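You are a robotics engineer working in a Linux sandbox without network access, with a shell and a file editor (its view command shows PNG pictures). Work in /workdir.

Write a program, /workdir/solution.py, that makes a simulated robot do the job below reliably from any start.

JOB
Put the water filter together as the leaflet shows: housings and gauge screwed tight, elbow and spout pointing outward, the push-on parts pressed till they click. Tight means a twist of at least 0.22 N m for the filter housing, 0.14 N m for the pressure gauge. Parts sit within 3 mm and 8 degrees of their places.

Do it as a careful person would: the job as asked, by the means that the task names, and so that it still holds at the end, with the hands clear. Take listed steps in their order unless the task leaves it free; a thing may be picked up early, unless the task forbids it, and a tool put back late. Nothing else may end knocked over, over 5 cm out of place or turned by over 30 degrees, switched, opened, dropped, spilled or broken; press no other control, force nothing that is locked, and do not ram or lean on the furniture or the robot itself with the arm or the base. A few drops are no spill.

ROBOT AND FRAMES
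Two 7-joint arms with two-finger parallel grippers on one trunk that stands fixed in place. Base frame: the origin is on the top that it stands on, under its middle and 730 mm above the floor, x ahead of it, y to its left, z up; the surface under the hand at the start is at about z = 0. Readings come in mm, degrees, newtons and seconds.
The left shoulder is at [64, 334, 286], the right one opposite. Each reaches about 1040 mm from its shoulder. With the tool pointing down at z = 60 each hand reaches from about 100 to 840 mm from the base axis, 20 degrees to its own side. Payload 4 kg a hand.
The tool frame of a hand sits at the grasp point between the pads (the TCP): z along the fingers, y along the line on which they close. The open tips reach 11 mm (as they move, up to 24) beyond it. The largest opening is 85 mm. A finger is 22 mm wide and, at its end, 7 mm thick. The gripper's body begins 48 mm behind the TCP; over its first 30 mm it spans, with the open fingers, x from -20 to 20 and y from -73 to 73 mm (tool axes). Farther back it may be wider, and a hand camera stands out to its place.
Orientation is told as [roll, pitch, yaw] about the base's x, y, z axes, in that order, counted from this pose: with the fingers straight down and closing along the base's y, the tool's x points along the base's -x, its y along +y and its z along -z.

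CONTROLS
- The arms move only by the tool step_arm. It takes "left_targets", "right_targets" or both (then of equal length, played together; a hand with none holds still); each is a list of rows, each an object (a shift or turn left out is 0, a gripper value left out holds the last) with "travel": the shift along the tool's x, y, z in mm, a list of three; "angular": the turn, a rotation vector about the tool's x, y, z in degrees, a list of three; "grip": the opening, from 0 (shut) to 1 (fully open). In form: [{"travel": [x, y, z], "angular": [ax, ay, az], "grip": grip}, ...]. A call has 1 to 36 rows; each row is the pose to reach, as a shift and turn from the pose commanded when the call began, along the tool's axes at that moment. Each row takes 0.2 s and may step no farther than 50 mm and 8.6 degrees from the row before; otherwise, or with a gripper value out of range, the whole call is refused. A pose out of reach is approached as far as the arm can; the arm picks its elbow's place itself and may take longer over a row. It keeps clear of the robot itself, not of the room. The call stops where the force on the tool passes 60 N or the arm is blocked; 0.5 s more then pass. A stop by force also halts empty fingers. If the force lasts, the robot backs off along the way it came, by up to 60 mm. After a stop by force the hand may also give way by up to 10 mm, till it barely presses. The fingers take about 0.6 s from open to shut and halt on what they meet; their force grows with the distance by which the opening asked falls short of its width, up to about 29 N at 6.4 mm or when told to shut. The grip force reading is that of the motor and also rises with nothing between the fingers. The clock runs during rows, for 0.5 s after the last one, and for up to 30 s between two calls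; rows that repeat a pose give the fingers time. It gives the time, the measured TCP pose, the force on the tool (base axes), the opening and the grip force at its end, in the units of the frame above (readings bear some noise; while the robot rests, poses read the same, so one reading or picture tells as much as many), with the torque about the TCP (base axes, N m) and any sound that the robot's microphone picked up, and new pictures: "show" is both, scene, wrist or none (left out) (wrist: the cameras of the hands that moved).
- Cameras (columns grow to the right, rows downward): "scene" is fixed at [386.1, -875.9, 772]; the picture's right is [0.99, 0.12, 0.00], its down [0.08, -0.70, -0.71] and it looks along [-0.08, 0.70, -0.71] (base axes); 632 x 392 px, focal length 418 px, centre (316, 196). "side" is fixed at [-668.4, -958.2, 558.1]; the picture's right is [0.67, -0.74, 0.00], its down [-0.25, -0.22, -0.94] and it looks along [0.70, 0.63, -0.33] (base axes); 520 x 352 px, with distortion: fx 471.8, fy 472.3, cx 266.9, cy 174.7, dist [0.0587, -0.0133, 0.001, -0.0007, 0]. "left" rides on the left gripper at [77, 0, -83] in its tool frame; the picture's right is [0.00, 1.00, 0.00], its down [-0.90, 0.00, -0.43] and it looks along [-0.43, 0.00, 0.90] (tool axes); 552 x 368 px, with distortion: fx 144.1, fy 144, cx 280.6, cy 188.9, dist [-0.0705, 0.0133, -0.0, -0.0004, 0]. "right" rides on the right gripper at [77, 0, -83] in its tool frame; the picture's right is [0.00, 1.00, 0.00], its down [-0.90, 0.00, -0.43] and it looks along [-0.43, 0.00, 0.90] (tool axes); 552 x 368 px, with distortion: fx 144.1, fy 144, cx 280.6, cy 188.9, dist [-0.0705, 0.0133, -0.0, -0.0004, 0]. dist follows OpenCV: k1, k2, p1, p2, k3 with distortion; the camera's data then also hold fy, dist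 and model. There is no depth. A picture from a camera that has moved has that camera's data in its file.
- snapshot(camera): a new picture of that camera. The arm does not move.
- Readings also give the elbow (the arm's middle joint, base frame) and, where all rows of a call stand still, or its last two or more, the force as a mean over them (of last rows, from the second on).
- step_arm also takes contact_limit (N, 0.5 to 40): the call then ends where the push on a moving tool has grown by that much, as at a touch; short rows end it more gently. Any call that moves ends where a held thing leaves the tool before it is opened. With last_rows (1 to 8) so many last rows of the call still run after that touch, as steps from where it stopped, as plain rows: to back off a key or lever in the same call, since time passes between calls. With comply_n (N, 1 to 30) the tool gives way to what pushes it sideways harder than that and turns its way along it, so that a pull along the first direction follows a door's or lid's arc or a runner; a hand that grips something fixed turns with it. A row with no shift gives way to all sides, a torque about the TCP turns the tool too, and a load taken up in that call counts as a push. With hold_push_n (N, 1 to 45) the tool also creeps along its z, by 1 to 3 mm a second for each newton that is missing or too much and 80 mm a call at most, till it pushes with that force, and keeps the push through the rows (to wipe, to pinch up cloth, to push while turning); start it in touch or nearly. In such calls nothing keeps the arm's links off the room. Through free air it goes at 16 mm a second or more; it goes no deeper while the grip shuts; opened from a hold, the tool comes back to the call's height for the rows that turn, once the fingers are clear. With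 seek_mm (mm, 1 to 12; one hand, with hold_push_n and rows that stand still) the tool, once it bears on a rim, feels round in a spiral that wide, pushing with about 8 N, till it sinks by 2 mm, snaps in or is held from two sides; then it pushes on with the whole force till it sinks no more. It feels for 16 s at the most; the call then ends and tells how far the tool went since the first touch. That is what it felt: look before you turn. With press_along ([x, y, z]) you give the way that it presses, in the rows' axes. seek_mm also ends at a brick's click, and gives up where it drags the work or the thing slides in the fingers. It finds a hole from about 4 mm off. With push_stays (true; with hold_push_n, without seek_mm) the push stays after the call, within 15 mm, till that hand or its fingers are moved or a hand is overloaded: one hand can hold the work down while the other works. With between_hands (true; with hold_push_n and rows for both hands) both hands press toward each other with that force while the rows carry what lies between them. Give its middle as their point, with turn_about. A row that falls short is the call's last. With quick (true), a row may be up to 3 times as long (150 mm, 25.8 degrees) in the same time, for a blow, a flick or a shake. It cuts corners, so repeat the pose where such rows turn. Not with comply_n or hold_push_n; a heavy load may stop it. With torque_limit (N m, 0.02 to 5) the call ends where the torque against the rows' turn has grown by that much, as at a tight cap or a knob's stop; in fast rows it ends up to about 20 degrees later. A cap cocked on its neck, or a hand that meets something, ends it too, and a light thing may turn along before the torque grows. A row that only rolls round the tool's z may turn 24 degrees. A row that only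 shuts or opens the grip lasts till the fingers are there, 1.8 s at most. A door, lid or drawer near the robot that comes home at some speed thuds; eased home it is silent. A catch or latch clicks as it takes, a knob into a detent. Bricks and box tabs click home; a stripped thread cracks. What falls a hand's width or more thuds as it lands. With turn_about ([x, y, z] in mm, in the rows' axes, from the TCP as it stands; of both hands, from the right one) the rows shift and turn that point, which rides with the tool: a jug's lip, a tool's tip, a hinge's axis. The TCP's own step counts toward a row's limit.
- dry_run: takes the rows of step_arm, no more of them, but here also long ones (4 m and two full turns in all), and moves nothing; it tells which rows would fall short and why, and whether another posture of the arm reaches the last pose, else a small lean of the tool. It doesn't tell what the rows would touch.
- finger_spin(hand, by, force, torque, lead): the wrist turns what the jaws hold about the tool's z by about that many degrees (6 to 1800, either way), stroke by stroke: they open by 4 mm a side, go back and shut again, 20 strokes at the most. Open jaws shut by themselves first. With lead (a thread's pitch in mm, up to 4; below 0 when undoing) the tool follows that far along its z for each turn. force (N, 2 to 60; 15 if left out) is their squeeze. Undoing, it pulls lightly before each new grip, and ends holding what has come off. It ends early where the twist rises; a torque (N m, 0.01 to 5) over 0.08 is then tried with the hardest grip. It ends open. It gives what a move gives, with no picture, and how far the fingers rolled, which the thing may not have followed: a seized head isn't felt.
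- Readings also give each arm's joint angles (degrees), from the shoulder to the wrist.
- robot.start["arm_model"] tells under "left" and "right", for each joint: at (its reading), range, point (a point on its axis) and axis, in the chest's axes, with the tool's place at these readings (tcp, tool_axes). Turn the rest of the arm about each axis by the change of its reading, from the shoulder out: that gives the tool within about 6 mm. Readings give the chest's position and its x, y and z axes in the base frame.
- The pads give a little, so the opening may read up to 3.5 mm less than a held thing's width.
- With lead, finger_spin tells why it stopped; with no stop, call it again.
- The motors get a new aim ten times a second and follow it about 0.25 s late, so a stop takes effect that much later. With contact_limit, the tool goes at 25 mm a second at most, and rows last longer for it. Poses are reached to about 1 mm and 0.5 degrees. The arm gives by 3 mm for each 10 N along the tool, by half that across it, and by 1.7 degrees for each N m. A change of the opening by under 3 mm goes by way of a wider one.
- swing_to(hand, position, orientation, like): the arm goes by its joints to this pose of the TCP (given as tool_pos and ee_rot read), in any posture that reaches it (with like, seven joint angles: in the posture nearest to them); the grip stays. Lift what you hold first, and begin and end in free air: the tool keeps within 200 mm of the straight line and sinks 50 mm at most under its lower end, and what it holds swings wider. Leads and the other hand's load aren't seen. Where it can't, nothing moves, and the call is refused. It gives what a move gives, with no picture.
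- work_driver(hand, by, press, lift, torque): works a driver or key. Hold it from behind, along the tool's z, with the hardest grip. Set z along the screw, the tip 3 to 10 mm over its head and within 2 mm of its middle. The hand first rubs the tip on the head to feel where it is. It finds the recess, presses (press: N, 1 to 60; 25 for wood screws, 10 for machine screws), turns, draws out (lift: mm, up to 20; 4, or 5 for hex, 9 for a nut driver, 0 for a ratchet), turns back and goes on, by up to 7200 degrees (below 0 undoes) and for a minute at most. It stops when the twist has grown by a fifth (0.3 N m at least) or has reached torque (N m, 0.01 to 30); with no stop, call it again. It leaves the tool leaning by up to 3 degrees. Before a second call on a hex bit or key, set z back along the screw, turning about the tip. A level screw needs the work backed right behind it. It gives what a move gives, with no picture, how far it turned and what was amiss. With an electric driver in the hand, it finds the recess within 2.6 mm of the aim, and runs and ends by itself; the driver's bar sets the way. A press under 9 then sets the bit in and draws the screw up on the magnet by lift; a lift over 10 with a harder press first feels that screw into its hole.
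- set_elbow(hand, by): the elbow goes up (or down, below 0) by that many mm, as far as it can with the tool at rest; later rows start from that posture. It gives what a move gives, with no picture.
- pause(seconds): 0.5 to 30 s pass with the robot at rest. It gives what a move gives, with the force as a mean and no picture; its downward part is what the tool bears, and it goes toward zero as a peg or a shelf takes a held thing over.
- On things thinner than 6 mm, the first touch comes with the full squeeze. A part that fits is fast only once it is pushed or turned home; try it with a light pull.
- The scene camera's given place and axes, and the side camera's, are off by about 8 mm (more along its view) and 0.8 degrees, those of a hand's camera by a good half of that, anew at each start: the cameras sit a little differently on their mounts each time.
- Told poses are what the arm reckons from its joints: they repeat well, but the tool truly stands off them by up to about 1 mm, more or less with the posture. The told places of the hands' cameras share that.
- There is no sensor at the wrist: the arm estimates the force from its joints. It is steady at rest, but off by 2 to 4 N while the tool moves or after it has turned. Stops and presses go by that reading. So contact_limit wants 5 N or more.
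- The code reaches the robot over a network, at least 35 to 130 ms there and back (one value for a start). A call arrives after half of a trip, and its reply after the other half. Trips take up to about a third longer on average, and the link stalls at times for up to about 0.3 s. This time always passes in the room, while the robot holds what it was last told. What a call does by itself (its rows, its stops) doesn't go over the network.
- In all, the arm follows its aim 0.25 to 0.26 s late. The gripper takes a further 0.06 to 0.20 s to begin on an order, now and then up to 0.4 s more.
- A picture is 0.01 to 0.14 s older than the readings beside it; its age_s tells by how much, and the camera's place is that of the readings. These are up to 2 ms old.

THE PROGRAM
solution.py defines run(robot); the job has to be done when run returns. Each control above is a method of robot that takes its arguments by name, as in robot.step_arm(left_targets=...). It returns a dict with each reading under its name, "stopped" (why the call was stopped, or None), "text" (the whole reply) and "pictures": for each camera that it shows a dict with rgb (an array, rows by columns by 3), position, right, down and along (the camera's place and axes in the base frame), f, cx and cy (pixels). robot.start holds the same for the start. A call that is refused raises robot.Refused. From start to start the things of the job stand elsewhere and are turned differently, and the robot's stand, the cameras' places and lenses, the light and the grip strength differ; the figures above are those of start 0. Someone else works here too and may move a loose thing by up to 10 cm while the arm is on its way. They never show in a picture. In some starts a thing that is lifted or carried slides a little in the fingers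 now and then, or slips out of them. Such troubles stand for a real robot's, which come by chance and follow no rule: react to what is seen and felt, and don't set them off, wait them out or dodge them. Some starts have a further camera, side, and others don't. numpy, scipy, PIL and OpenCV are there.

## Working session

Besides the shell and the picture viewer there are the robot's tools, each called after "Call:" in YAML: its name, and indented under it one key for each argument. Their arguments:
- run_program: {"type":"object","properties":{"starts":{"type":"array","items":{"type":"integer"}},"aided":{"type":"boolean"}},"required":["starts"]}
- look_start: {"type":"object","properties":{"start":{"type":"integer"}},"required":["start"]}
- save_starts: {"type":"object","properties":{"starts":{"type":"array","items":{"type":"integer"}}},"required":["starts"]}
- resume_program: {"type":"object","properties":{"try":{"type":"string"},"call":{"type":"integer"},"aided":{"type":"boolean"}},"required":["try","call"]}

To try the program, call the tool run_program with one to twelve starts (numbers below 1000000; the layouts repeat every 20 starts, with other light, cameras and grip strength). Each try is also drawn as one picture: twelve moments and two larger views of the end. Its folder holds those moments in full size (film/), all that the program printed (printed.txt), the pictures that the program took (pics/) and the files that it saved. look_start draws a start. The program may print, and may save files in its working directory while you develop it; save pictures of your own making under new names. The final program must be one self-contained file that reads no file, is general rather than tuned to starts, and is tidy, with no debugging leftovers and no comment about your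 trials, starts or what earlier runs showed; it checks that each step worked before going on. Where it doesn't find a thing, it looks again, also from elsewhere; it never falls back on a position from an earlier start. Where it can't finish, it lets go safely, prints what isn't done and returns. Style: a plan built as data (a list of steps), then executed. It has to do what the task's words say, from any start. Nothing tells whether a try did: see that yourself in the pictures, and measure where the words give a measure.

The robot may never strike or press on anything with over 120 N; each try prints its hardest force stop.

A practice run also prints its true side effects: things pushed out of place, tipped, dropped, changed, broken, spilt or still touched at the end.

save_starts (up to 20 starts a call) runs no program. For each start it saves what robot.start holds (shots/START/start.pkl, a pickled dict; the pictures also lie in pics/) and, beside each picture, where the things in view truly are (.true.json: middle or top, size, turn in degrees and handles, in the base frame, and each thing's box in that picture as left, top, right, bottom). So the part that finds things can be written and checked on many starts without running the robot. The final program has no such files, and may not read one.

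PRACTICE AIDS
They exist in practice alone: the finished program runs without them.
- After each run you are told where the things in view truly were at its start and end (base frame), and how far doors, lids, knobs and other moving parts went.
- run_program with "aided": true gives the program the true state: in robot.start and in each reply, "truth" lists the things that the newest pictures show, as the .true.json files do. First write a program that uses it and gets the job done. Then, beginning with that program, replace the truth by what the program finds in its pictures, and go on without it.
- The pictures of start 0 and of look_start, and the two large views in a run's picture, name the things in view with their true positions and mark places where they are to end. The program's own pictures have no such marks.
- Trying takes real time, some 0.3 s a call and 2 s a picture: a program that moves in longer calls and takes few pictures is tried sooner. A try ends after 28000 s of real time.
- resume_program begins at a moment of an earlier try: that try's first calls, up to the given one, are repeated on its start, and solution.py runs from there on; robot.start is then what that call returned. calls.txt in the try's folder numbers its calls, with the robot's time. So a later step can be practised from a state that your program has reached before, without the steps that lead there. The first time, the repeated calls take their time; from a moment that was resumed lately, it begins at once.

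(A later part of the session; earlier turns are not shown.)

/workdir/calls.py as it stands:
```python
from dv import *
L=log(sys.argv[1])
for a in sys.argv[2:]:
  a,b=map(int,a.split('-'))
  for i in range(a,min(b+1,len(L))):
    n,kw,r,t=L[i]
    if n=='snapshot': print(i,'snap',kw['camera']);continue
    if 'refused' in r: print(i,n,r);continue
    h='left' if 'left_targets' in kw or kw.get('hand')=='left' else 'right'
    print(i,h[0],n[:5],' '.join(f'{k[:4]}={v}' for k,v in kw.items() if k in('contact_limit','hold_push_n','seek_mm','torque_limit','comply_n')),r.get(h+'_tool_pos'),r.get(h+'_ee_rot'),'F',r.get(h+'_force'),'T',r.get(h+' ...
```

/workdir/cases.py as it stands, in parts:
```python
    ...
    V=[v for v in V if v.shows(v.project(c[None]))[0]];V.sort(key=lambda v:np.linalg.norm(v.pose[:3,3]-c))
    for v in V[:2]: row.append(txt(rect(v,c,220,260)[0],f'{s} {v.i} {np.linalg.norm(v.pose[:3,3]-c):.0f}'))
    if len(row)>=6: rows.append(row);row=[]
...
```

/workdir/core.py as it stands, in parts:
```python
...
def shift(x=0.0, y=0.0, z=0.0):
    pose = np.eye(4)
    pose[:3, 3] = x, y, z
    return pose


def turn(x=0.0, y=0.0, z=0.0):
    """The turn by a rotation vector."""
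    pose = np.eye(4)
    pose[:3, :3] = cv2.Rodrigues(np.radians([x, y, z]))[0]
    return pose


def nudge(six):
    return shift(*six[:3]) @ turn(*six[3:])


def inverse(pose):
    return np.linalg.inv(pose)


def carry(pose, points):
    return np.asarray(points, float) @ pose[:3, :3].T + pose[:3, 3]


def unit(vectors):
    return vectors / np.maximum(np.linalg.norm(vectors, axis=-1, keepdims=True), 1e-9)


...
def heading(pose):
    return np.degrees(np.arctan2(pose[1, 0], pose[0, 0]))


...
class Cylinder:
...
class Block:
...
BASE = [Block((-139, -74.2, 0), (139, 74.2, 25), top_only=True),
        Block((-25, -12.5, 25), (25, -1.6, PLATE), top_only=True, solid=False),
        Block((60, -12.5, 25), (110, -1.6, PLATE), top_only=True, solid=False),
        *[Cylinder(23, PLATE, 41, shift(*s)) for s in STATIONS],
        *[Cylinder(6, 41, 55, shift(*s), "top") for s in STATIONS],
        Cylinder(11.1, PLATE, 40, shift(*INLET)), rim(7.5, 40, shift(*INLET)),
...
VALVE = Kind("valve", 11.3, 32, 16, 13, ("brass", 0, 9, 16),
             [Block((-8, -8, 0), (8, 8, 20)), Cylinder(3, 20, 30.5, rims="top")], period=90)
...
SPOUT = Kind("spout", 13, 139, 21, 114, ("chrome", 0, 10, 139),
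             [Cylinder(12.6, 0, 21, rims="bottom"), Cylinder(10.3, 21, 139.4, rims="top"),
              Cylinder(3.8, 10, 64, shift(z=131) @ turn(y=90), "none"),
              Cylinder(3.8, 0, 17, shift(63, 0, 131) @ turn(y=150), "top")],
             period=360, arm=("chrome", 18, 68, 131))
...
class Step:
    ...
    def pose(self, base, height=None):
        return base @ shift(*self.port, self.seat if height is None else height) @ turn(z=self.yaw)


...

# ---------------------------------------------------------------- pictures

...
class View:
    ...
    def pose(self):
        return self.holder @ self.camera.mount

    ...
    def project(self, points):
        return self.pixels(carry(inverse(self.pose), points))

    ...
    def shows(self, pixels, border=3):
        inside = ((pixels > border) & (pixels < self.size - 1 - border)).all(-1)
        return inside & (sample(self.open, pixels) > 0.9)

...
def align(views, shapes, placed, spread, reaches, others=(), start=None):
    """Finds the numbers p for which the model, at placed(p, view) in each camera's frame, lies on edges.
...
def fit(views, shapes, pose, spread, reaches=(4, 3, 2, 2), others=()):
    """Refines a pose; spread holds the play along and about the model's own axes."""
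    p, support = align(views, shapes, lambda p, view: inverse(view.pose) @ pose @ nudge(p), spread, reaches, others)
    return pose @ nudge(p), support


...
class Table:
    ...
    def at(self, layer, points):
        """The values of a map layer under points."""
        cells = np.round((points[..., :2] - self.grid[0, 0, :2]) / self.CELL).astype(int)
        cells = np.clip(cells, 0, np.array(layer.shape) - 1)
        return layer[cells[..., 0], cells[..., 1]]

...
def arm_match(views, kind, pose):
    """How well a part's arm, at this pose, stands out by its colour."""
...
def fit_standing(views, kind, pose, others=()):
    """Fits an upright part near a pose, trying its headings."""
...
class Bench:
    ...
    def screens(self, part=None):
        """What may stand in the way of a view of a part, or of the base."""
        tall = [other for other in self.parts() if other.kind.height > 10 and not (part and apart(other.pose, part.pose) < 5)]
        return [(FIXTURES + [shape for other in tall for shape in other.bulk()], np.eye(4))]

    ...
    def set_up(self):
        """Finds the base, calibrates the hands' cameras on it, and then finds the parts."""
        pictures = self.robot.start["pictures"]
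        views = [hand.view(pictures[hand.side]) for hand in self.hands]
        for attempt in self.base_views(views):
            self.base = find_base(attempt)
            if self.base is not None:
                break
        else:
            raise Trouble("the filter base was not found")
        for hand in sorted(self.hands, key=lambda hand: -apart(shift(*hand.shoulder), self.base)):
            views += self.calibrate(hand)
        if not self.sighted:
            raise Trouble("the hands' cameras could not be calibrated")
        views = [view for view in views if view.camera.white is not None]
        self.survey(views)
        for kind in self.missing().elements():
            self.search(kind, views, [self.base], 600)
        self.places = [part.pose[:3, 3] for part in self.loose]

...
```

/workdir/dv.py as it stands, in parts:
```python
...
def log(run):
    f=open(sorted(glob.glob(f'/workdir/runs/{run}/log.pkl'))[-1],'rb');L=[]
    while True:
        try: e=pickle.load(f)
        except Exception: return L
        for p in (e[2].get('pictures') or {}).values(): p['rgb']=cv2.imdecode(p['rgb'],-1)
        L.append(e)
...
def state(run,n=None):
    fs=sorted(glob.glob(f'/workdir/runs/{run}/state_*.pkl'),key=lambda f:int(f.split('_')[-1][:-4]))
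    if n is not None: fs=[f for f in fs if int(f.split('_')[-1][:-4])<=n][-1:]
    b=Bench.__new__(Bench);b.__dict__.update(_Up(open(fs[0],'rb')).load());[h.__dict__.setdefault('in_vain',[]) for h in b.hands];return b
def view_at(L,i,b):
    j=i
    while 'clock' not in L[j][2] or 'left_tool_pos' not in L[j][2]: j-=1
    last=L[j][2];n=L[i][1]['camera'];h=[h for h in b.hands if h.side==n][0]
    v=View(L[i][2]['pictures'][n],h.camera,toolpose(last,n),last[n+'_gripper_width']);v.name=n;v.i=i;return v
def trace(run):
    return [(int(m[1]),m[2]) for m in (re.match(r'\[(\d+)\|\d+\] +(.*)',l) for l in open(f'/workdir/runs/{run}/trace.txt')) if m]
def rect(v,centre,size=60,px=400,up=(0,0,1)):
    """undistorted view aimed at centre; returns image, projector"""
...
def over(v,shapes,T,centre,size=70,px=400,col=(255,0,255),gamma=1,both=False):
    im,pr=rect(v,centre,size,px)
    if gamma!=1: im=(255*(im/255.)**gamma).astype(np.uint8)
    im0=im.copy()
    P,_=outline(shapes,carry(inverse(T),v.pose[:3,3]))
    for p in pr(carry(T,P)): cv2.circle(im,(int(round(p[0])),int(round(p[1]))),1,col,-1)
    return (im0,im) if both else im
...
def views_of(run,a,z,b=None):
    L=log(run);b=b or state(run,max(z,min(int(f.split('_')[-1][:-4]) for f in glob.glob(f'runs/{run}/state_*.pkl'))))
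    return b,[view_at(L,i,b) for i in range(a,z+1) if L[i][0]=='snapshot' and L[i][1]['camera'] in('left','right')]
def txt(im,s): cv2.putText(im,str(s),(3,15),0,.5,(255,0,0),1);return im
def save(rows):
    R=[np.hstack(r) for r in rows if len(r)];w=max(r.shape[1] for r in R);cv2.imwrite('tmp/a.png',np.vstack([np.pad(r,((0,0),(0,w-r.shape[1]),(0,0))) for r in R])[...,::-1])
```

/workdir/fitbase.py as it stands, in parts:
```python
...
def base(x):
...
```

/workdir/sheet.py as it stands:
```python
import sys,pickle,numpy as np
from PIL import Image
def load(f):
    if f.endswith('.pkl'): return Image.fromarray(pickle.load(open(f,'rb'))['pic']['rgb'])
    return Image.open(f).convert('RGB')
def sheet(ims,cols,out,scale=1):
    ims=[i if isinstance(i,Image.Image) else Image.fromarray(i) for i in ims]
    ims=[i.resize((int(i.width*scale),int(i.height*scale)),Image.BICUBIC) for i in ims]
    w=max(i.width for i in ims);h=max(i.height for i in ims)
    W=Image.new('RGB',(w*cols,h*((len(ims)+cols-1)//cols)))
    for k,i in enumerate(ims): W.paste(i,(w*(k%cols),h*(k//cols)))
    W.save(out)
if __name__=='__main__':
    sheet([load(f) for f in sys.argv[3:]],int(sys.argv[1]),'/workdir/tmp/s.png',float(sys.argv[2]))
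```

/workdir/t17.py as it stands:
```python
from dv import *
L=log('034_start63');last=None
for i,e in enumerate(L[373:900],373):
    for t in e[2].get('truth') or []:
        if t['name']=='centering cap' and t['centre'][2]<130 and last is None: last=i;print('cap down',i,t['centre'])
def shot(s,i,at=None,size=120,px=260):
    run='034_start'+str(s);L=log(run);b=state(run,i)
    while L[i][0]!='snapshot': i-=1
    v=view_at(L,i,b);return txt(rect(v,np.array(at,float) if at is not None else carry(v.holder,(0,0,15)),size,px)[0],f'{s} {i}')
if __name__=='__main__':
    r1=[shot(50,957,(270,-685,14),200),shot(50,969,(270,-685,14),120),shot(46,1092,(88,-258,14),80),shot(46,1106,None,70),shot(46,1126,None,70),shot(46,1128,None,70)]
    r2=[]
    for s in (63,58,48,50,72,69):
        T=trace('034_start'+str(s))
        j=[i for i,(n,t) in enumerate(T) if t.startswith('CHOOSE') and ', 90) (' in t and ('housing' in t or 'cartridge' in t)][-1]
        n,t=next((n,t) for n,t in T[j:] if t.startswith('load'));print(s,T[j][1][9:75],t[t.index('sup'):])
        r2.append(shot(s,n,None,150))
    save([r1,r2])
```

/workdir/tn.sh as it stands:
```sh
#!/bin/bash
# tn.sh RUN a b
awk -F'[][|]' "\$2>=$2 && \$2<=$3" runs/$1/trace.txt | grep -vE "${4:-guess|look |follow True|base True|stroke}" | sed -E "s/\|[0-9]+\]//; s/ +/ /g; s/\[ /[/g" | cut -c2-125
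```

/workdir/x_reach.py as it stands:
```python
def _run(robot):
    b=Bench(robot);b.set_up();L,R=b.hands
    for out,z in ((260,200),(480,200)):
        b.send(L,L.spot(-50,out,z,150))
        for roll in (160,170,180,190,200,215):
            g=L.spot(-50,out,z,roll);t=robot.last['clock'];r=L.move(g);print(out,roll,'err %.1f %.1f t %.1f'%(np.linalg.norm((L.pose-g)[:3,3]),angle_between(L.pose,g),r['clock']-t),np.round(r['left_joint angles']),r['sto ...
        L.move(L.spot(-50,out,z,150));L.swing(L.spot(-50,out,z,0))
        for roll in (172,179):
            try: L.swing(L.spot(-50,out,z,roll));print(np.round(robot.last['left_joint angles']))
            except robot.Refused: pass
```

View /workdir/tmp/a.png

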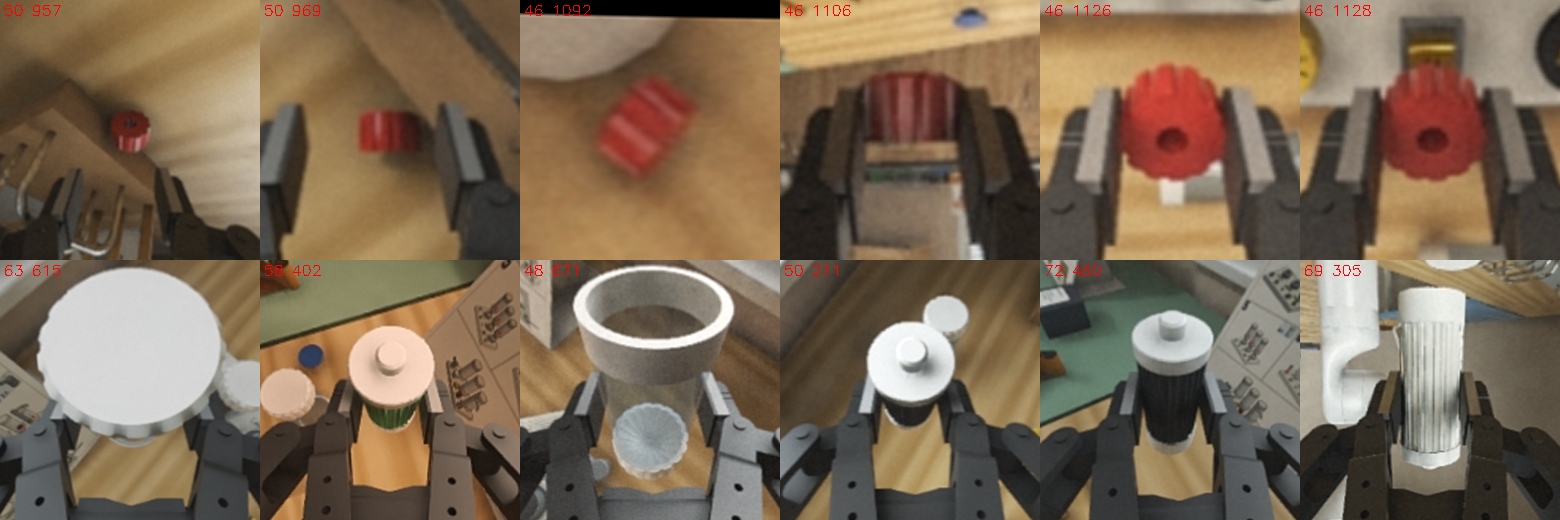

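```bash
cd /workdir && F='guess|look |follow True|base True|stroke|STEP|load|press'; ./tn.sh 034_start63 516 545 "$F"; echo; ./tn.sh 034_start48 872 964 "$F"|head -16; echo; ./tn.sh 034_start48 1197 1414 "$F"| head -14; echo; ./tn.sh 034_start69 770 1054 "$F"|head -22; echo; ./tn.sh 034_start69 1298 1512 "$F"|head -12
```

```text
516 DROP filter housing [74.8 -443.1 304. ] [29.3 26.6 -0. ]
519 TROUBLE the filter housing is not in the fingers
523 SEARCH filter housing 1 [('housing', -2, -459, 28, 90)]
523 CHOOSE 11 filter housing (-2, -459, 28, 90) ('right', 'lean', -65, 'tw', 0, 'yaw', -330) via [320. 140. 0. 0.]
540 stood ('housing', 319, 140, 68, 0)
540 CHOOSE 11 filter housing (320, 140, 62, 0) ('right', 'lean', 0, 'tw', 0, 'yaw', 0) via None
544 LOST [('filter housing', array([320., 140., 0., 60.]))] sup 0.22 like 0.00

873 SEARCH inlet screen 4 [('screen', 539, -82, 7, 90)]
873 CHOOSE 14 inlet screen (539, -82, 7, 90) ('right', 'lean', -78, 'tw', 0, 'yaw', 0) via [500.8 32.4 6.9 39.4]
889 LOST [('inlet screen', array([500.8, 32.4, 6.9, 39.4]))] sup 0.68 like 0.00
901 SEARCH inlet screen 4 [('screen', 510, 40, 7, 90)]
901 stood ('screen', 509, 40, 7, 85)
901 CHOOSE 14 inlet screen (510, 40, 7, 90) ('right', 'lean', 46, 'tw', 0, 'yaw', -180) via [460. 90. 0. 0.]
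905 TROUBLE the right hand did not get where it was sent
909 CHOOSE 14 inlet screen (510, 41, 7, 90) ('left', 'lean', -55, 'tw', 0, 'yaw', 0) via [300. -390. 0. 0.]
917 TROUBLE the left hand did not get where it was sent
921 CHOOSE 14 inlet screen (507, 41, 7, 90) ('right', 'lean', -55, 'tw', 0, 'yaw', 0) via [300. -230. 0. 0.]
929 LOST [('inlet screen', array([516. , 49.7, 6.9, -135.9]))] sup 0.33 like 0.91
942 SEARCH inlet screen 5 [('screen', 510, 41, 7, 90)]
942 follow False [0. 0. 0. 0.] sup 0.68 like 0.48
942 CHOOSE 14 inlet screen (510, 41, 7, 90) ('left', 'lean', 46, 'tw', 0, 'yaw', -180) via [290. -140. 0. 0.]
951 TROUBLE the left hand did not get where it was sent
955 CHOOSE 14 inlet screen (509, 39, 7, 90) ('right', 'lean', 46, 'tw', 0, 'yaw', -180) via [460. 90. 0. 0.]

1197 TROUBLE the month marker is not in the fingers
1212 SEARCH month marker 4 [('marker', 204, -112, 7, 180)]
1212 CHOOSE 16 month marker (204, -112, 7, 180) ('left', 'lean', -135, 'tw', 0, 'yaw', -330) via [327.3 -303.6 16.6 -67.1]
1234 LOST [('month marker', array([327.3, -303.6, 16.6, -67.1]))] sup 0.79 like 0.00
1292 SEARCH month marker 17 []
1292 stood ('marker', 330, -310, 15, 85)
1327 SEARCH month marker 12 [('marker', 331, -309, 17, 90)]
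1327 CHOOSE 16 month marker (331, -309, 17, 90) ('left', 'lean', 46, 'tw', 0, 'yaw', -180) via [470. -10. 0. 0.]
1348 stood ('marker', 471, -12, 103, 0)
1348 CHOOSE 16 month marker (470, -10, 7, 0) ('right', 'lean', 8, 'tw', 0, 'yaw', -220) via None
1356 LOST [('month marker', array([470., -10., 0., -100.]))] sup 0.35 like 0.00
1414 TROUBLE too many calls

778 SEARCH inlet elbow 4 [('elbow', 455, -14, 20, 0)]
778 CHOOSE 12 spout collar (390, -148, 4, 0) ('right', 'lean', -4, 'tw', 0, 'yaw', -330) via None
783 LOST [('spout collar', array([390.2, -149.1, 0. , 0. ]))] sup 0.16 like 0.22
797 SEARCH spout collar 5 [('collar', 392, -156, 4, 0)]
797 follow False [0. 0. 0. 0.] sup 0.84 like 1.00
797 CHOOSE 12 spout collar (392, -156, 4, 0) ('left', 'lean', 4, 'tw', 0, 'yaw', -60) via None
818 on [173.7 45.9 25.7] []
822 seated [0.3 0.1 -1.2 0. 0. 0. ] sup 0.66 0.71 []
826 CHOOSE 13 valve (79, 5, 16, 0) None via None
826 ROLL ('valve', 79, 5, 16, 0) False ('valve', 79, 5, 16, 0)
826 TROUBLE the valve is out of reach
864 TROUBLE the left hand did not get where it was sent
929 SEARCH valve 17 []
983 TROUBLE the left hand did not get where it was sent
1047 SEARCH valve 17 []
1054 TROUBLE too many calls

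1298 TROUBLE the inlet elbow is not in the fingers
1314 SEARCH inlet elbow 4 [('elbow', 472, -7, 15, 90)]
1314 CHOOSE 18 inlet elbow (472, -7, 15, 90) ('right', 'lean', -65, 'tw', 74, 'yaw', 0) via [440. 190. 0. 0.]
1330 stood ('elbow', 441, 191, 19, 1)
1330 CHOOSE 18 inlet elbow (440, 190, 20, 0) ('right', 'lean', 4, 'tw', 20, 'yaw', 0) via None
1439 peck 30 caught 49.6 found [-0.2 -2.9] []
1512 TROUBLE too many calls
```

```bash
cd /workdir && F='guess|look |follow True|base True|stroke|STEP|load|press'; ./tn.sh 034_start46 1424 1520 "$F"|head -10; echo; ./tn.sh 034_start58 1380 1561 "$F"|tail -9; echo; ./tn.sh 034_start65 1085 1128 "$F"| head -8; echo; ./tn.sh 034_start62 728 800 "look "|head -7; python3 calls.py 034_start62 880-880|cut -c1-150;  python3 calls.py 034_start69 863-864|cut -c1-150; python3 calls.py 034_start63 533-540|cut -c1-100
```

```text
1424 TROUBLE the spout is not in the fingers
1439 SEARCH spout 4 [('spout', 438, 492, 11, 91)]
1439 CHOOSE 19 spout (438, 492, 11, 91) ('left', 'lean', -55, 'tw', 84, 'yaw', 0) via [210. -130. 0. 180.]
1456 stood ('spout', 210, -130, 68, 0)
1456 CHOOSE 19 spout (210, -130, 70, 0) ('right', 'lean', 0, 'tw', 200, 'yaw', 0) via None
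1469 follow False [-0.3 -0. 0. -340. ] sup 0.65 like 1.00
1469 CHOOSE 19 spout (212, -128, 70, 0) ('right', 'lean', 0, 'tw', 180, 'yaw', 0) via None
1472 follow False [-0.1 0.3 0. -18.9] sup 0.67 like 0.94
1472 CHOOSE 19 spout (212, -127, 70, 0) ('right', 'lean', 0, 'tw', 200, 'yaw', 0) via None
1479 follow False [-0.3 -0.1 0. 20. ] sup 0.69 like 1.00

1456 SEARCH spout 23 []
1561 SEARCH spout 27 []
1561 TROUBLE no spout was found

1088 click 4 ['snap']
1089 seated [0.5 0. -0.6 0. 0. 0. ] sup 0.97 0.00 ['snap']
1093 CHOOSE 18 inlet elbow (49, -54, 15, 90) None via None
1093 ROLL ('elbow', 49, -54, 15, 90) False ('elbow', 49, -54, 15, 90)
1093 TROUBLE the inlet elbow is out of reach
1110 SEARCH inlet elbow 5 [('elbow', 48, -53, 15, 90)]
1110 CHOOSE 18 inlet elbow (48, -53, 15, 90) None via None
1110 ROLL ('elbow', 48, -53, 15, 90) False ('elbow', 48, -53, 15, 90)

728 DROP pressure gauge [460.6 -97.4 217.5] [-25.3 27.9 -0. ]
731 TROUBLE the pressure gauge is not in the fingers
735 guess 1 [('0.12', 543, -63, 18, 90), ('0.08', 526, 106, 18, 40), ('0.06', 472, -91, 18, 40)]
737 guess 2 [('0.19', -1, -259, 14, 0), ('0.17', 117, -279, 14, 0), ('0.08', 457, -9, 18, 90)]
739 guess 3 [('0.17', -3, -244, 14, 0), ('0.15', 109, -277, 14, 0), ('0.11', 454, -46, 18, 90)]
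741 guess 4 [('0.17', -3, -244, 14, 0), ('0.15', 109, -277, 14, 0), ('0.11', 454, -46, 18, 90)]
743 guess 5 [('0.12', 107, -276, 14, 0), ('0.12', 33, -255, 14, 0), ('0.10', 148, -288, 14, 0)]
880 l swing  [682.8, 523.4, 253.1] [-0.2, 1.0, -119.2] F [-7.4, -1.8, 5.7] T 0.04 w 49.9  ft hand): the force on the tool passed its limit at 60 N (th
863 l swing  [365.5, 251.2, 242.2] [0.1, 0.2, 149.5] F [0.8, 1.0, 0.5] T -0.16 w 44.6  
864 l swing  [654.8, 492.8, 229.8] [4.5, -6.7, 178.0] F [-2.9, 0.3, 4.4] T -0.05 w 44.6  ft hand): the arm was blocked; the commanded pose is now the 
533 r swing  [340.5, -209.4, 260.5] [0.0, -0.1, -158.0] F [-0.5, -2.0, -0.5] T -0.14 w 54.2  
534 r swing  [314.2, 128.8, 249.0] [-0.5, 65.0, -120.4] F [0.9, -2.2, -1.0] T 0.29 w 53.9  
535 snap right
536 r step_  [314.4, 128.9, 83.3] [-0.4, 65.1, -120.4] F [1.1, -1.6, -1.0] T 0.29 w 53.9  
537 r step_ cont=6 [314.1, 129.2, 77.6] [-0.4, 65.0, -120.4] F [-1.0, -0.1, -0.2] T -0.14 w 53.9  ro
538 r step_  [314.0, 129.3, 77.5] [-0.4, 65.0, -120.9] F [-1.1, -0.4, -1.2] T -0.08 w 64.5  
539 r step_  [305.7, 114.9, 86.0] [0.0, 64.8, -120.4] F [-0.5, 0.3, -0.1] T -0.23 w 64.5  
540 r step_  [305.9, 116.2, 102.4] [0.6, 64.7, -119.5] F [-0.6, -0.8, -0.2] T -0.11 w 64.5 thud row 
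```

```bash
cd /workdir && sed -i '2,5d' t17.py && cat > t18.py <<'EOF'
from t17 import *
L=log('034_start63');print(L[539][2]['text'][:200].replace('\n',' '),L[539][2]['right_joint angles'],L[540][2]['stopped'])
print([ (n,t[t.index("('valve'"):][:22]) for n,t in trace('034_start69') if t.startswith('SURVEY')])
def best(s,a,z,at,size):
    b,V=views_of('034_start%d'%s,a,z);at=np.array(at,float)
    v=min(V,key=lambda v:np.linalg.norm(v.pose[:3,3]-at)+1e3*(not v.shows(v.project(at[None]))[0]));return txt(rect(v,at,size,260)[0],f'{s} {v.i}')
sp=[t for n,t in trace('034_start58') if 'LOST' in t and 'spout' in t];print(sp)
r1=[best(69,1,929,(79,5,16),120),shot(69,1346,None,90),shot(46,1469,(212,-128,70),220),shot(46,1472,(212,-128,70),220),best(62,731,1019,(428,-270,14),140),best(65,1093,1128,(48,-53,15),140)]
L=log('034_start58');im=[e[2]['pictures']['scene']['rgb'] for e in L if e[0]=='snapshot' and e[1]['camera']=='scene'][-1]
save([r1,[cv2.resize(im,(419,260)),best(58,1340,1456,(230,750,10),400),best(58,1456,1561,(230,750,10),400),best(48,1234,1292,(331,-309,17),80),shot(69,1314,(472,-7,15),80)]])
EOF
python3 t18.py
```

```text
clock: 1073.3 left_tool_pos: [203.2, 534.8, 479.8] left_ee_rot: [0.3, 0.0, -125.2] left_force: [0.3, -0.5, 2.5] left_ft_torque: [0.1, 0.35, -0.05] left_gripper_width: 51.5 left_gripper_force: 0.1 left [31.2, 72.1, -42.5, 144.9, -7.0, -93.9, 40.7] stopped in row 3 (right hand): the arm was blocked (upper arm on something outside); the commanded pose is now the measured one
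[(28, "('valve', 79, 5)]")]
["LOST [('spout', array([ 246.7,  734. ,    0. , -150.2]))] sup 0.44 like 0.97", "LOST [('spout', array([370.,  50.,   0., 120.]))] sup 0.29 like 0.00"]
```

View /workdir/tmp/a.png

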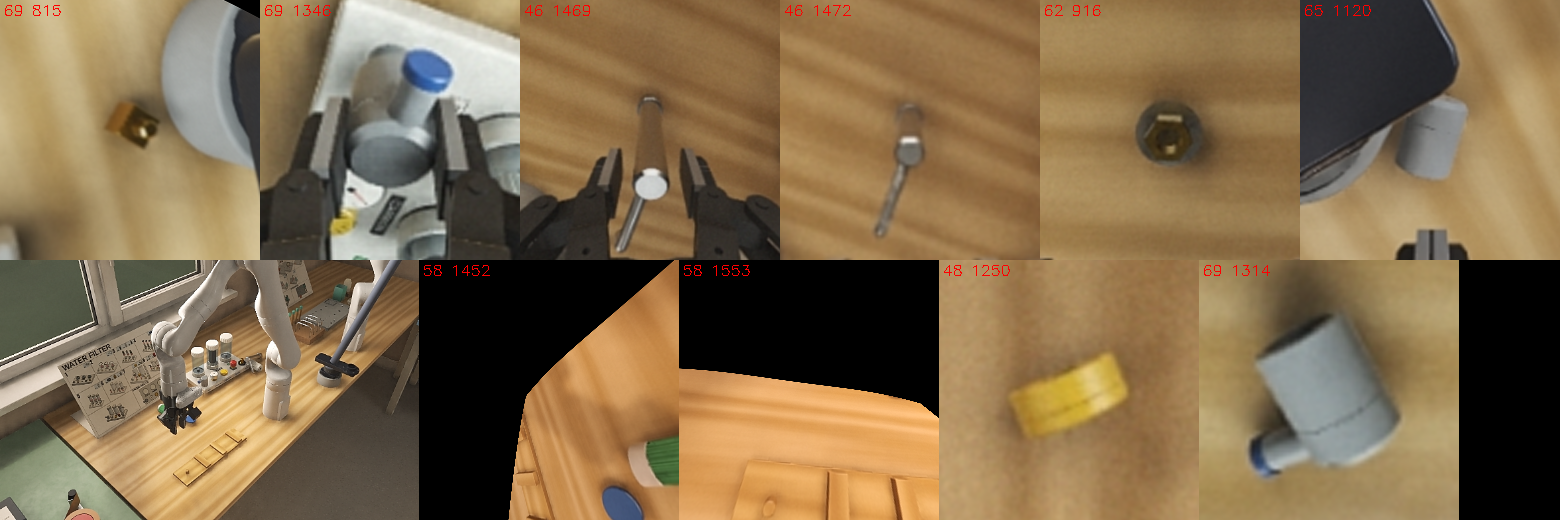

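```bash
cd /workdir && F='guess|look |stroke|STEP'; ./tn.sh 034_start58 1270 1380 "$F"|tail -12; ./tn.sh 034_start69 1331 1460 "$F"|head -14; cat > t19.py <<'EOF'
from dv import *
L=log('034_start63');print([L[i][2]['right_elbow'] for i in (534,536,539,540)])
b=state('034_start69',826);p=[p for p in b.loose if p.kind is VALVE][0];print(heading(p.pose),[(h.length,h.upper_arm,h.forearm) for h in b.hands])
import glob
for r in glob.glob('runs/*_start[24]9'):
    print(r,[t[:90] for n,t in trace(r[5:]) if t.startswith('CHOOSE 13')][:1]) if glob.glob(r+'/trace.txt') else 0
b,V=views_of('034_start46',1460,1480)
for v in V:
    p,s=fit_standing([v],SPOUT,shift(212,-128),());print(v.i,v.holder[2,3].round(),heading(p).round(),round(s,2),[round(arm_match([v],SPOUT,p@turn(z=d)),2) for d in(-20,-10,0,10,20)])
EOF
python3 t19.py
```

```text
1339 press 7 [365.8 414.6 39.8] -> [366. 414.7 39.7] 
1348 peck 3 caught 39.7 found [0.4 -0.1] []
1350 press 7 [366.2 414.1 26.7] -> [366.4 413.3 25.7] snap 
1350 on [366.4 413.3 25.7] ['snap']
1353 seated [0.4 0.1 0.2 0. 0. 0.3] sup 0.74 0.46 ['snap']
1357 CHOOSE 19 spout (240, 655, 12, 91) ('left', 'lean', -78, 'tw', 84, 'yaw', 0) via [370. 50. 0. 120.]
1359 follow True [-1.4 1.5 0. 0.6] sup 0.60 like 1.00
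1361 follow True [2.1 -0.5 0. -1.1] sup 0.66 like 1.00
1369 load [-0.1 0.5 0. -0. -0. -0.9] sup 0.51 0.59 [-0.7 -0.4 -1.8 0. 1.7 -0.2]
1374 stood ('spout', 359, 49, 84, 1)
1374 CHOOSE 19 spout (370, 50, 70, 0) ('left', 'lean', 0, 'tw', 160, 'yaw', 0) via None
1377 LOST [('spout', array([370., 50., 0., 120.]))] sup 0.29 like 0.00
1333 follow True [0.6 0. 0. -1.4] sup 0.74 like 0.88
1335 follow True [-0.7 -0.2 0. -0.1] sup 0.79 like 0.88
1338 follow True [-0.3 -0.3 0. -0.6] sup 0.77 like 0.84
1342 load [-0.1 -0.1 0. 0. -0. 0.4] sup 0.75 0.78 [0.9 0.2 -1.1 0. 0.7 -0.7]
1342 base True [-0.3 4.1 0. 0.4] sup 0.69
1344 load [0.1 0.1 0. 0. -0. 0. ] sup 0.80 0.82 [0.8 0.1 -0.7 0. 0.8 -0.4]
1344 base True [-0.2 3.1 0. -0.3] sup 0.53
1346 load [0.1 -0.1 0. 0. -0. 0.3] sup 0.79 0.80 [0.5 0.2 -0.4 0. 0.9 -0.5]
1346 base True [0.1 1. 0. 0.1] sup 0.71
1349 press 7 [219.6 281.3 49.7] -> [219.7 281.2 49.6] 
1439 peck 30 caught 49.6 found [-0.2 -2.9] []
1441 press 7 [219.3 279.3 39.6] -> [219.2 279.8 39.5] 
[[136.1, -202.1, 678.9], [233.0, -17.1, 507.1], [405.0, -130.0, 419.0], [453.9, -234.0, 174.1]]
31.311580148533945 [(np.float64(309.5004038769578), np.float64(420.7532887572003), np.float64(314.46581690225094)), (np.float64(309.5000161550884), np.float64(420.77278904415857), np.float64(314.3962627004335))]
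runs/023_start49 []
1464 316.0 -180.0 0.66 [np.float64(-0.06), np.float64(-0.06), np.float64(0.83), np.float64(-0.1), np.float64(-0.05)]
1466 178.0 -179.0 0.67 [np.float64(-0.1), np.float64(0.1), np.float64(0.63), np.float64(0.05), np.float64(-0.09)]
1469 137.0 -160.0 0.65 [np.float64(0.0), np.float64(0.07), np.float64(0.12), np.float64(0.11), np.float64(0.0)]
1472 316.0 -180.0 0.67 [np.float64(-0.06), np.float64(0.04), np.float64(0.94), np.float64(-0.09), np.float64(-0.08)]
1474 316.0 -180.0 0.68 [np.float64(-0.05), np.float64(-0.1), np.float64(0.87), np.float64(-0.08), np.float64(-0.05)]
1476 179.0 -178.0 0.66 [np.float64(-0.11), np.float64(0.09), np.float64(0.63), np.float64(-0.01), np.float64(-0.08)]
1479 138.0 -160.0 0.69 [np.float64(0.0), np.float64(0.09), np.float64(0.12), np.float64(0.1), np.float64(0.0)]
```

```bash
cd /workdir && python3 calls.py 034_start58 1368-1372 | cut -c1-160; cat > t19.py <<'EOF'
from dv import *
L=log('034_start58');print([(L[i][2]['left_elbow'],L[i][2]['left_joint angles']) for i in (1368,1370)],L[1370][2]['stopped'])
L=log('034_start69');last=None
for i,e in enumerate(L):
    for t in e[2].get('truth') or []:
        if t['name']=='filter base' and (last is None or np.linalg.norm(np.subtract(t['centre'],last))>2.5): last=t['centre'];print(i,last,t['yaw'],end='; ')
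b,V=views_of('034_start69',1342,1346);print(b.base[:2,3],heading(b.base))
r=[over(v,BASE,b.base,carry(b.base,(-70,0,26)),240,380) for v in V]
b,V=views_of('034_start58',1374,1400);at=np.array([370,90,10.])
save([r+[rect(V[0],at,330,380)[0]]])
EOF
python3 t19.py; ./tn.sh 034_start69 28 135 'guess|look |STEP|follow|load' | head -14
```

```text
1368 l swing  [386.0, 57.1, 255.0] [2.0, 78.3, 26.0] F [1.9, -2.6, -4.1] T -0.47 w 20.8  
1369 snap left
1370 l step_  [375.2, 56.7, 110.2] [-1.1, 77.6, 23.5] F [1.5, -3.0, -3.0] T -0.56 w 20.8  row 4 (left hand): the arm was blocked; the commanded pose is now the
1371 l step_ cont=6 [374.8, 56.5, 91.8] [-1.0, 77.7, 23.5] F [0.4, 0.5, -1.4] T 0.26 w 20.8  
1372 l step_  [374.9, 56.5, 91.9] [-1.0, 77.7, 23.5] F [0.4, 0.6, -1.3] T 0.24 w 28.8  
[([432.9, 318.9, 481.1], [2.6, 62.8, -25.6, 64.4, -32.0, 112.6, 131.5]), ([466.0, 310.9, 396.1], [3.4, 75.1, -22.9, 65.8, -26.0, 102.3, 142.3])] stopped in row 4 (left hand): the arm was blocked; the commanded pose is now the measured one
0 [231.0, 170.0, 28.0] -96.0; 37 [233.0, 168.0, 28.0] -97.0; 48 [236.0, 165.0, 28.0] -97.0; 59 [238.0, 163.0, 28.0] -98.0; 86 [240.0, 161.0, 28.0] -98.0; 134 [240.0, 153.0, 28.0] -100.0; 161 [240.0, 150.0, 28.0] -101.0; [242.31 149.61] -101.33388618217481
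28 SURVEY 11 missing [] [('housing', 282, -308), ('housing', 327, -52), ('housing', 76, -152), ('cap', 133, 440), ('cap', 39
31 GOAL [15. -15.]
33 base True [0.1 0. 0. -0. ] sup 0.65
42 base False [-12.8 13.1 0. -0.5] sup 0.71
44 base True [-0.2 0.2 0. 0.2] sup 0.66
53 base False [-8.3 9.1 0. -0.5] sup 0.71
55 base True [0.2 0.6 0. 0.1] sup 0.65
62 base False [-7.6 7.3 0. -0.6] sup 0.67
64 base True [-0.1 0.3 0. 0.1] sup 0.67
71 base False [-6.3 6.4 0. -0.4] sup 0.66
73 base True [-0.1 0.2 0. 0. ] sup 0.67
80 base False [-5.7 5.8 0. -0.1] sup 0.66
82 base True [-0.1 0.2 0. -0.1] sup 0.64
89 base False [-5.4 5.3 0. -0.3] sup 0.67
```

View /workdir/tmp/a.png

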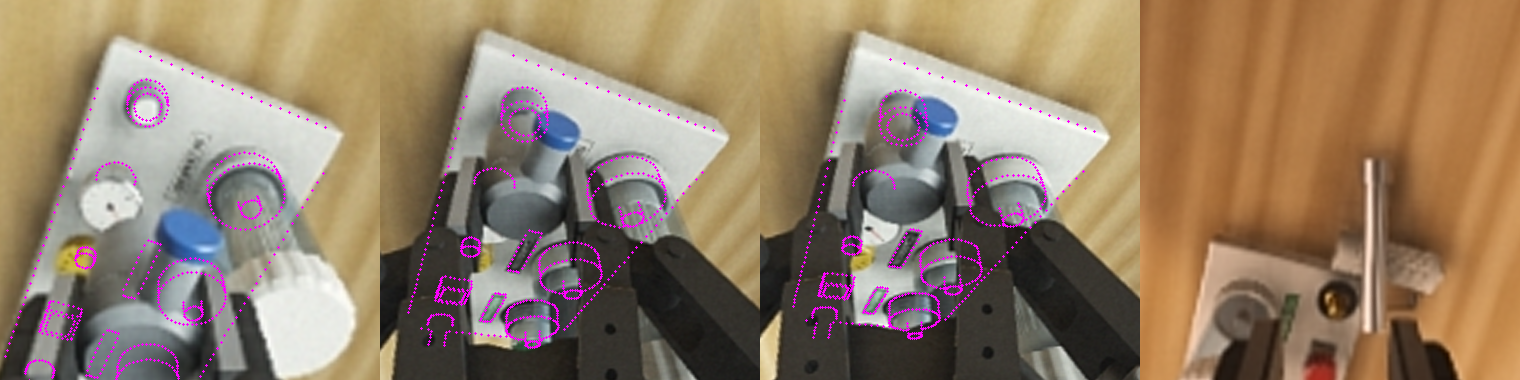

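```bash
cd /workdir && python3 calls.py 034_start69 35-38 | cut -c1-170; for s in 58 72 46 79; do grep -E "GOAL|base False" runs/034_start$s/trace.txt | head -4 | cut -c1-50 | tr -s ' ' | tr '\n' ' '; echo; done; cat > t20.py <<'EOF'
from dv import *
from multiprocessing import Pool
B2=[Block((-139,-74.2,0),(139,74.2,25))]+BASE[1:]
B3=[Block((-139.5,-74.7,0.5),(139.5,74.7,25))]+BASE[1:]
def one(s):
    run='034_start%d'%s;L=log(run);T=trace(run);out=[]
    N=[n for n,t in T if t.startswith('base True')][-45::2]
    for n in N:
        b=state(run,n);v=view_at(L,n,b);t=[t for e in L[n-3:n+1] for t in e[2].get('truth') or [] if t['name']=='filter base'][-1]
        o=b.screens()+[([Cylinder(20,-45,15)],v.holder@turn(x=180))];r=[]
        for B in (BASE,B2,B3):
            p=b.base
            for k in range(2): p,sup=fit([v],B,p,(3,3,0,0,0,1),others=o)
            r.append([*(p[:2,3]-t['centre'][:2]),sup])
        out.append(r)
    return np.array(out)
R=np.vstack(Pool(2).map(one,[44,72,50,65,46,62,63,69,71,79]))
e=np.linalg.norm(R[...,:2],axis=2);print(len(e),np.percentile(e,(50,75,90,97,100),axis=0).T,R[...,2].mean(0))
EOF
OMP_NUM_THREADS=1 python3 t20.py
```

```text
35 l step_ cont=10 [261.2, 166.9, 51.3] [0.0, 0.4, 133.9] F [-0.6, 0.8, 0.2] T -0.31 w 62.3  
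36 l step_  [261.5, 166.5, 51.5] [0.1, 0.4, 134.1] F [0.2, 0.9, -1.6] T -0.18 w 46.8  
37 l step_ cont=30 [264.5, 163.5, 50.9] [0.0, -1.9, 134.3] F [-1.2, -3.8, 3.2] T -0.13 w 46.8  row 6 (left hand): the force on the tool changed by as much as was as
38 l step_  [263.1, 165.2, 50.7] [0.0, -1.8, 133.8] F [-0.6, -0.9, 2.4] T 0.11 w 62.3  
[21|63] GOAL [165. -75.] [83|216] base False [-8.4 5.5 0. -6.4] sup 0.8 [92|232] base False [-8.5 5.1 -0. -0. ] sup 0.7 [101|245] base False [-7.2 3.9 -0. -0.1] sup 0. 
[21|86] GOAL [120. 0.] [66|199] base False [-19.1 -7.9 0. -4.4] sup [77|216] base False [-15.5 -6.8 0. -0.1] sup [88|232] base False [-13.9 -5.9 0. -0. ] sup 
[40|161] GOAL [ 15. -45.] [71|245] GOAL [ 15. -45.] [105|335] base False [-4.2 8.2 0. -2.6] sup 0. [114|350] base False [-3.1 5.2 0. -0.3] sup 0. 
[22|80] GOAL [15. 0.] [31|127] base False [-8. 1.3 0. -0.4] sup 0.6 [40|141] base False [-6.5 1.4 -0. 0.3] sup 0.6 [49|154] base False [-6.7 1.5 -0. -0.3] sup 0.6 
199 [[ 1.02  1.47  2.47  4.76 44.78]
 [ 0.87  1.21  1.73  3.12 44.84]
 [ 0.8   1.12  1.68  2.53 44.43]] [0.71 0.72 0.72]
```

```bash
cd /workdir && cat > t19.py <<'EOF'
from dv import *
rows=[]
BR=[Block((-75,-27,80),(72,27,90))]
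for s,a,z in ((69,1,1054),(65,1,1177)):
    b,V=views_of('034_start%d'%s,a,z);at=np.array([30,0,70.])
    V=sorted([v for v in V if v.shows(v.project(np.array([[72,27,90.],[72,-27,90],[0,0,90]]))).all()],key=lambda v:np.linalg.norm(v.pose[:3,3]-at));P=[]
    for v in V:
        if all(unit(v.pose[:3,3]-at)@unit(w.pose[:3,3]-at)<0.85 for w in P): P.append(v)
    rows.append([txt(over(v,BR+[Cylinder(46,0,50)],np.eye(4),at,200,380,gamma=.7),v.pose[:3,3].round()) for v in P[:4]])
save(rows)
EOF
python3 t19.py
```

```text
(no output)
```

View /workdir/tmp/a.png

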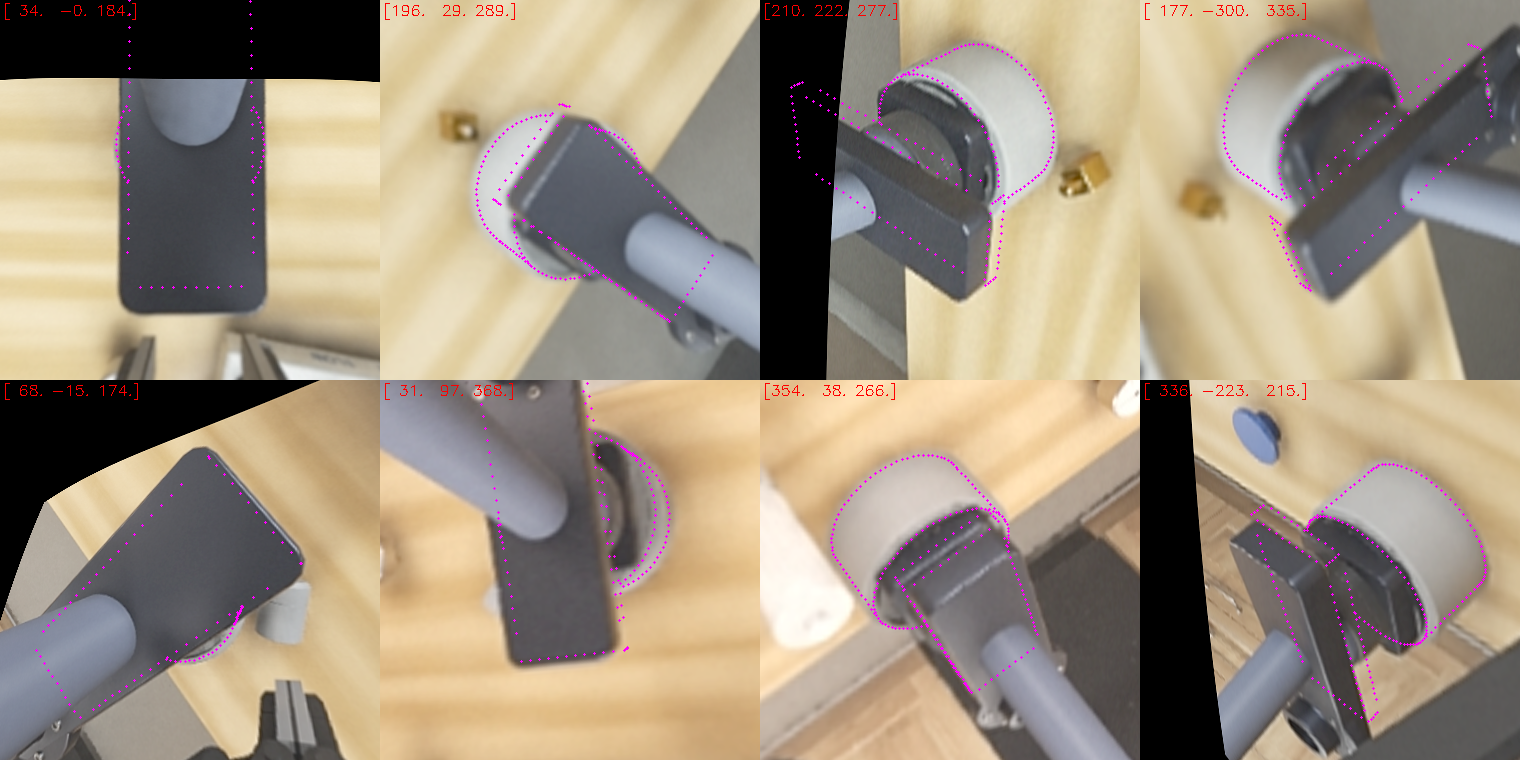

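```bash
cd /workdir && cat > t19.py <<'EOF'
from dv import *
rows=[];W=[];at=np.array([30,0,70.])
for s,a,z in ((69,1,1054),(65,1,1177)):
    b,V=views_of('034_start%d'%s,a,z)
    V=sorted([v for v in V if v.shows(v.project(np.array([[72,27,90.],[72,-27,90],[0,0,90]]))).all()],key=lambda v:np.linalg.norm(v.pose[:3,3]-at));P=[]
    for v in V:
        if all(unit(v.pose[:3,3]-at)@unit(w.pose[:3,3]-at)<0.85 for w in P): P.append(v)
    W+=P[:4]
pr=[rect(v,at,200,380)[1] for v in W]
def tri(obs):
    r=optimize.least_squares(lambda p:np.concatenate([pr[i](p[None])[0]-(x-380*(i%4),y-380*(i//4)) for i,x,y in obs]),[60,0,90]);return r.x,abs(r.fun).max()
print(tri([(0,119,314),(1,595,122),(2,962,302),(4,202,443),(5,507,668)]),tri([(0,119,314),(1,523,218),(2,962,302),(5,507,668)]),tri([(0,268,314),(1,595,122),(3,1330,303)]),tri([(0,268,314),(1,523,218),(3,1330,303)]))
def model(p): return [Block((-75,-p[2],-p[3]),(p[4],p[2],0),shift(z=p[0])@turn(y=p[1]))]
best=[]
for z,pit,x in product((85,92,99,106),(0,-10,-20),(62,68,74)):
    p=np.array([z,pit,25,14,x],float);o,s=align(W,model(p),lambda q,v:inverse(v.pose)@shift(z=90)@nudge(q)@shift(z=-90),(4,1,4,0,4,0),(4,3,2));best.append((round(s,2),p,o))
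best.sort(key=lambda t:-t[0]);print(best[:3]);_,p,o=best[0];T=shift(z=90)@nudge(o)@shift(z=-90)
print(carry(T@model(p)[0].place,[(p[4],0,0),(0,0,0),(p[4],0,-14)]))
save([[over(v,model(p),T,at,200,300,gamma=.7) for v in W[:4]+W[7:]]])
EOF
python3 t19.py
```

```text
(array([ 71.11,  -5.46, 125.09]), np.float64(59.24647028404799)) (array([ 72.04,  -9.51, 113.66]), np.float64(69.13203268993232)) (array([ 72.56,   7.5 , 117.64]), np.float64(62.4221940763166)) (array([ 72.78,  25.97, 108.43]), np.float64(6.0933829834276025))
[(0.38, array([106.,   0.,  25.,  14.,  74.]), array([-0.23,  1.27, -1.11,  0.  ,  0.02,  0.  ])), (0.37, array([99.,  0., 25., 14., 68.]), array([4.71, 1.78, 4.97, 0.  , 0.03, 0.  ])), (0.37, array([106.,   0.,  25.,  14.,  68.]), array([ 4.22, -0.4 ,  1.83,  0.  ,  0.47,  0.  ]))]
[[ 73.77   1.27 104.87]
 [ -0.23   1.27 104.89]
 [ 73.77   1.27  90.87]]
```

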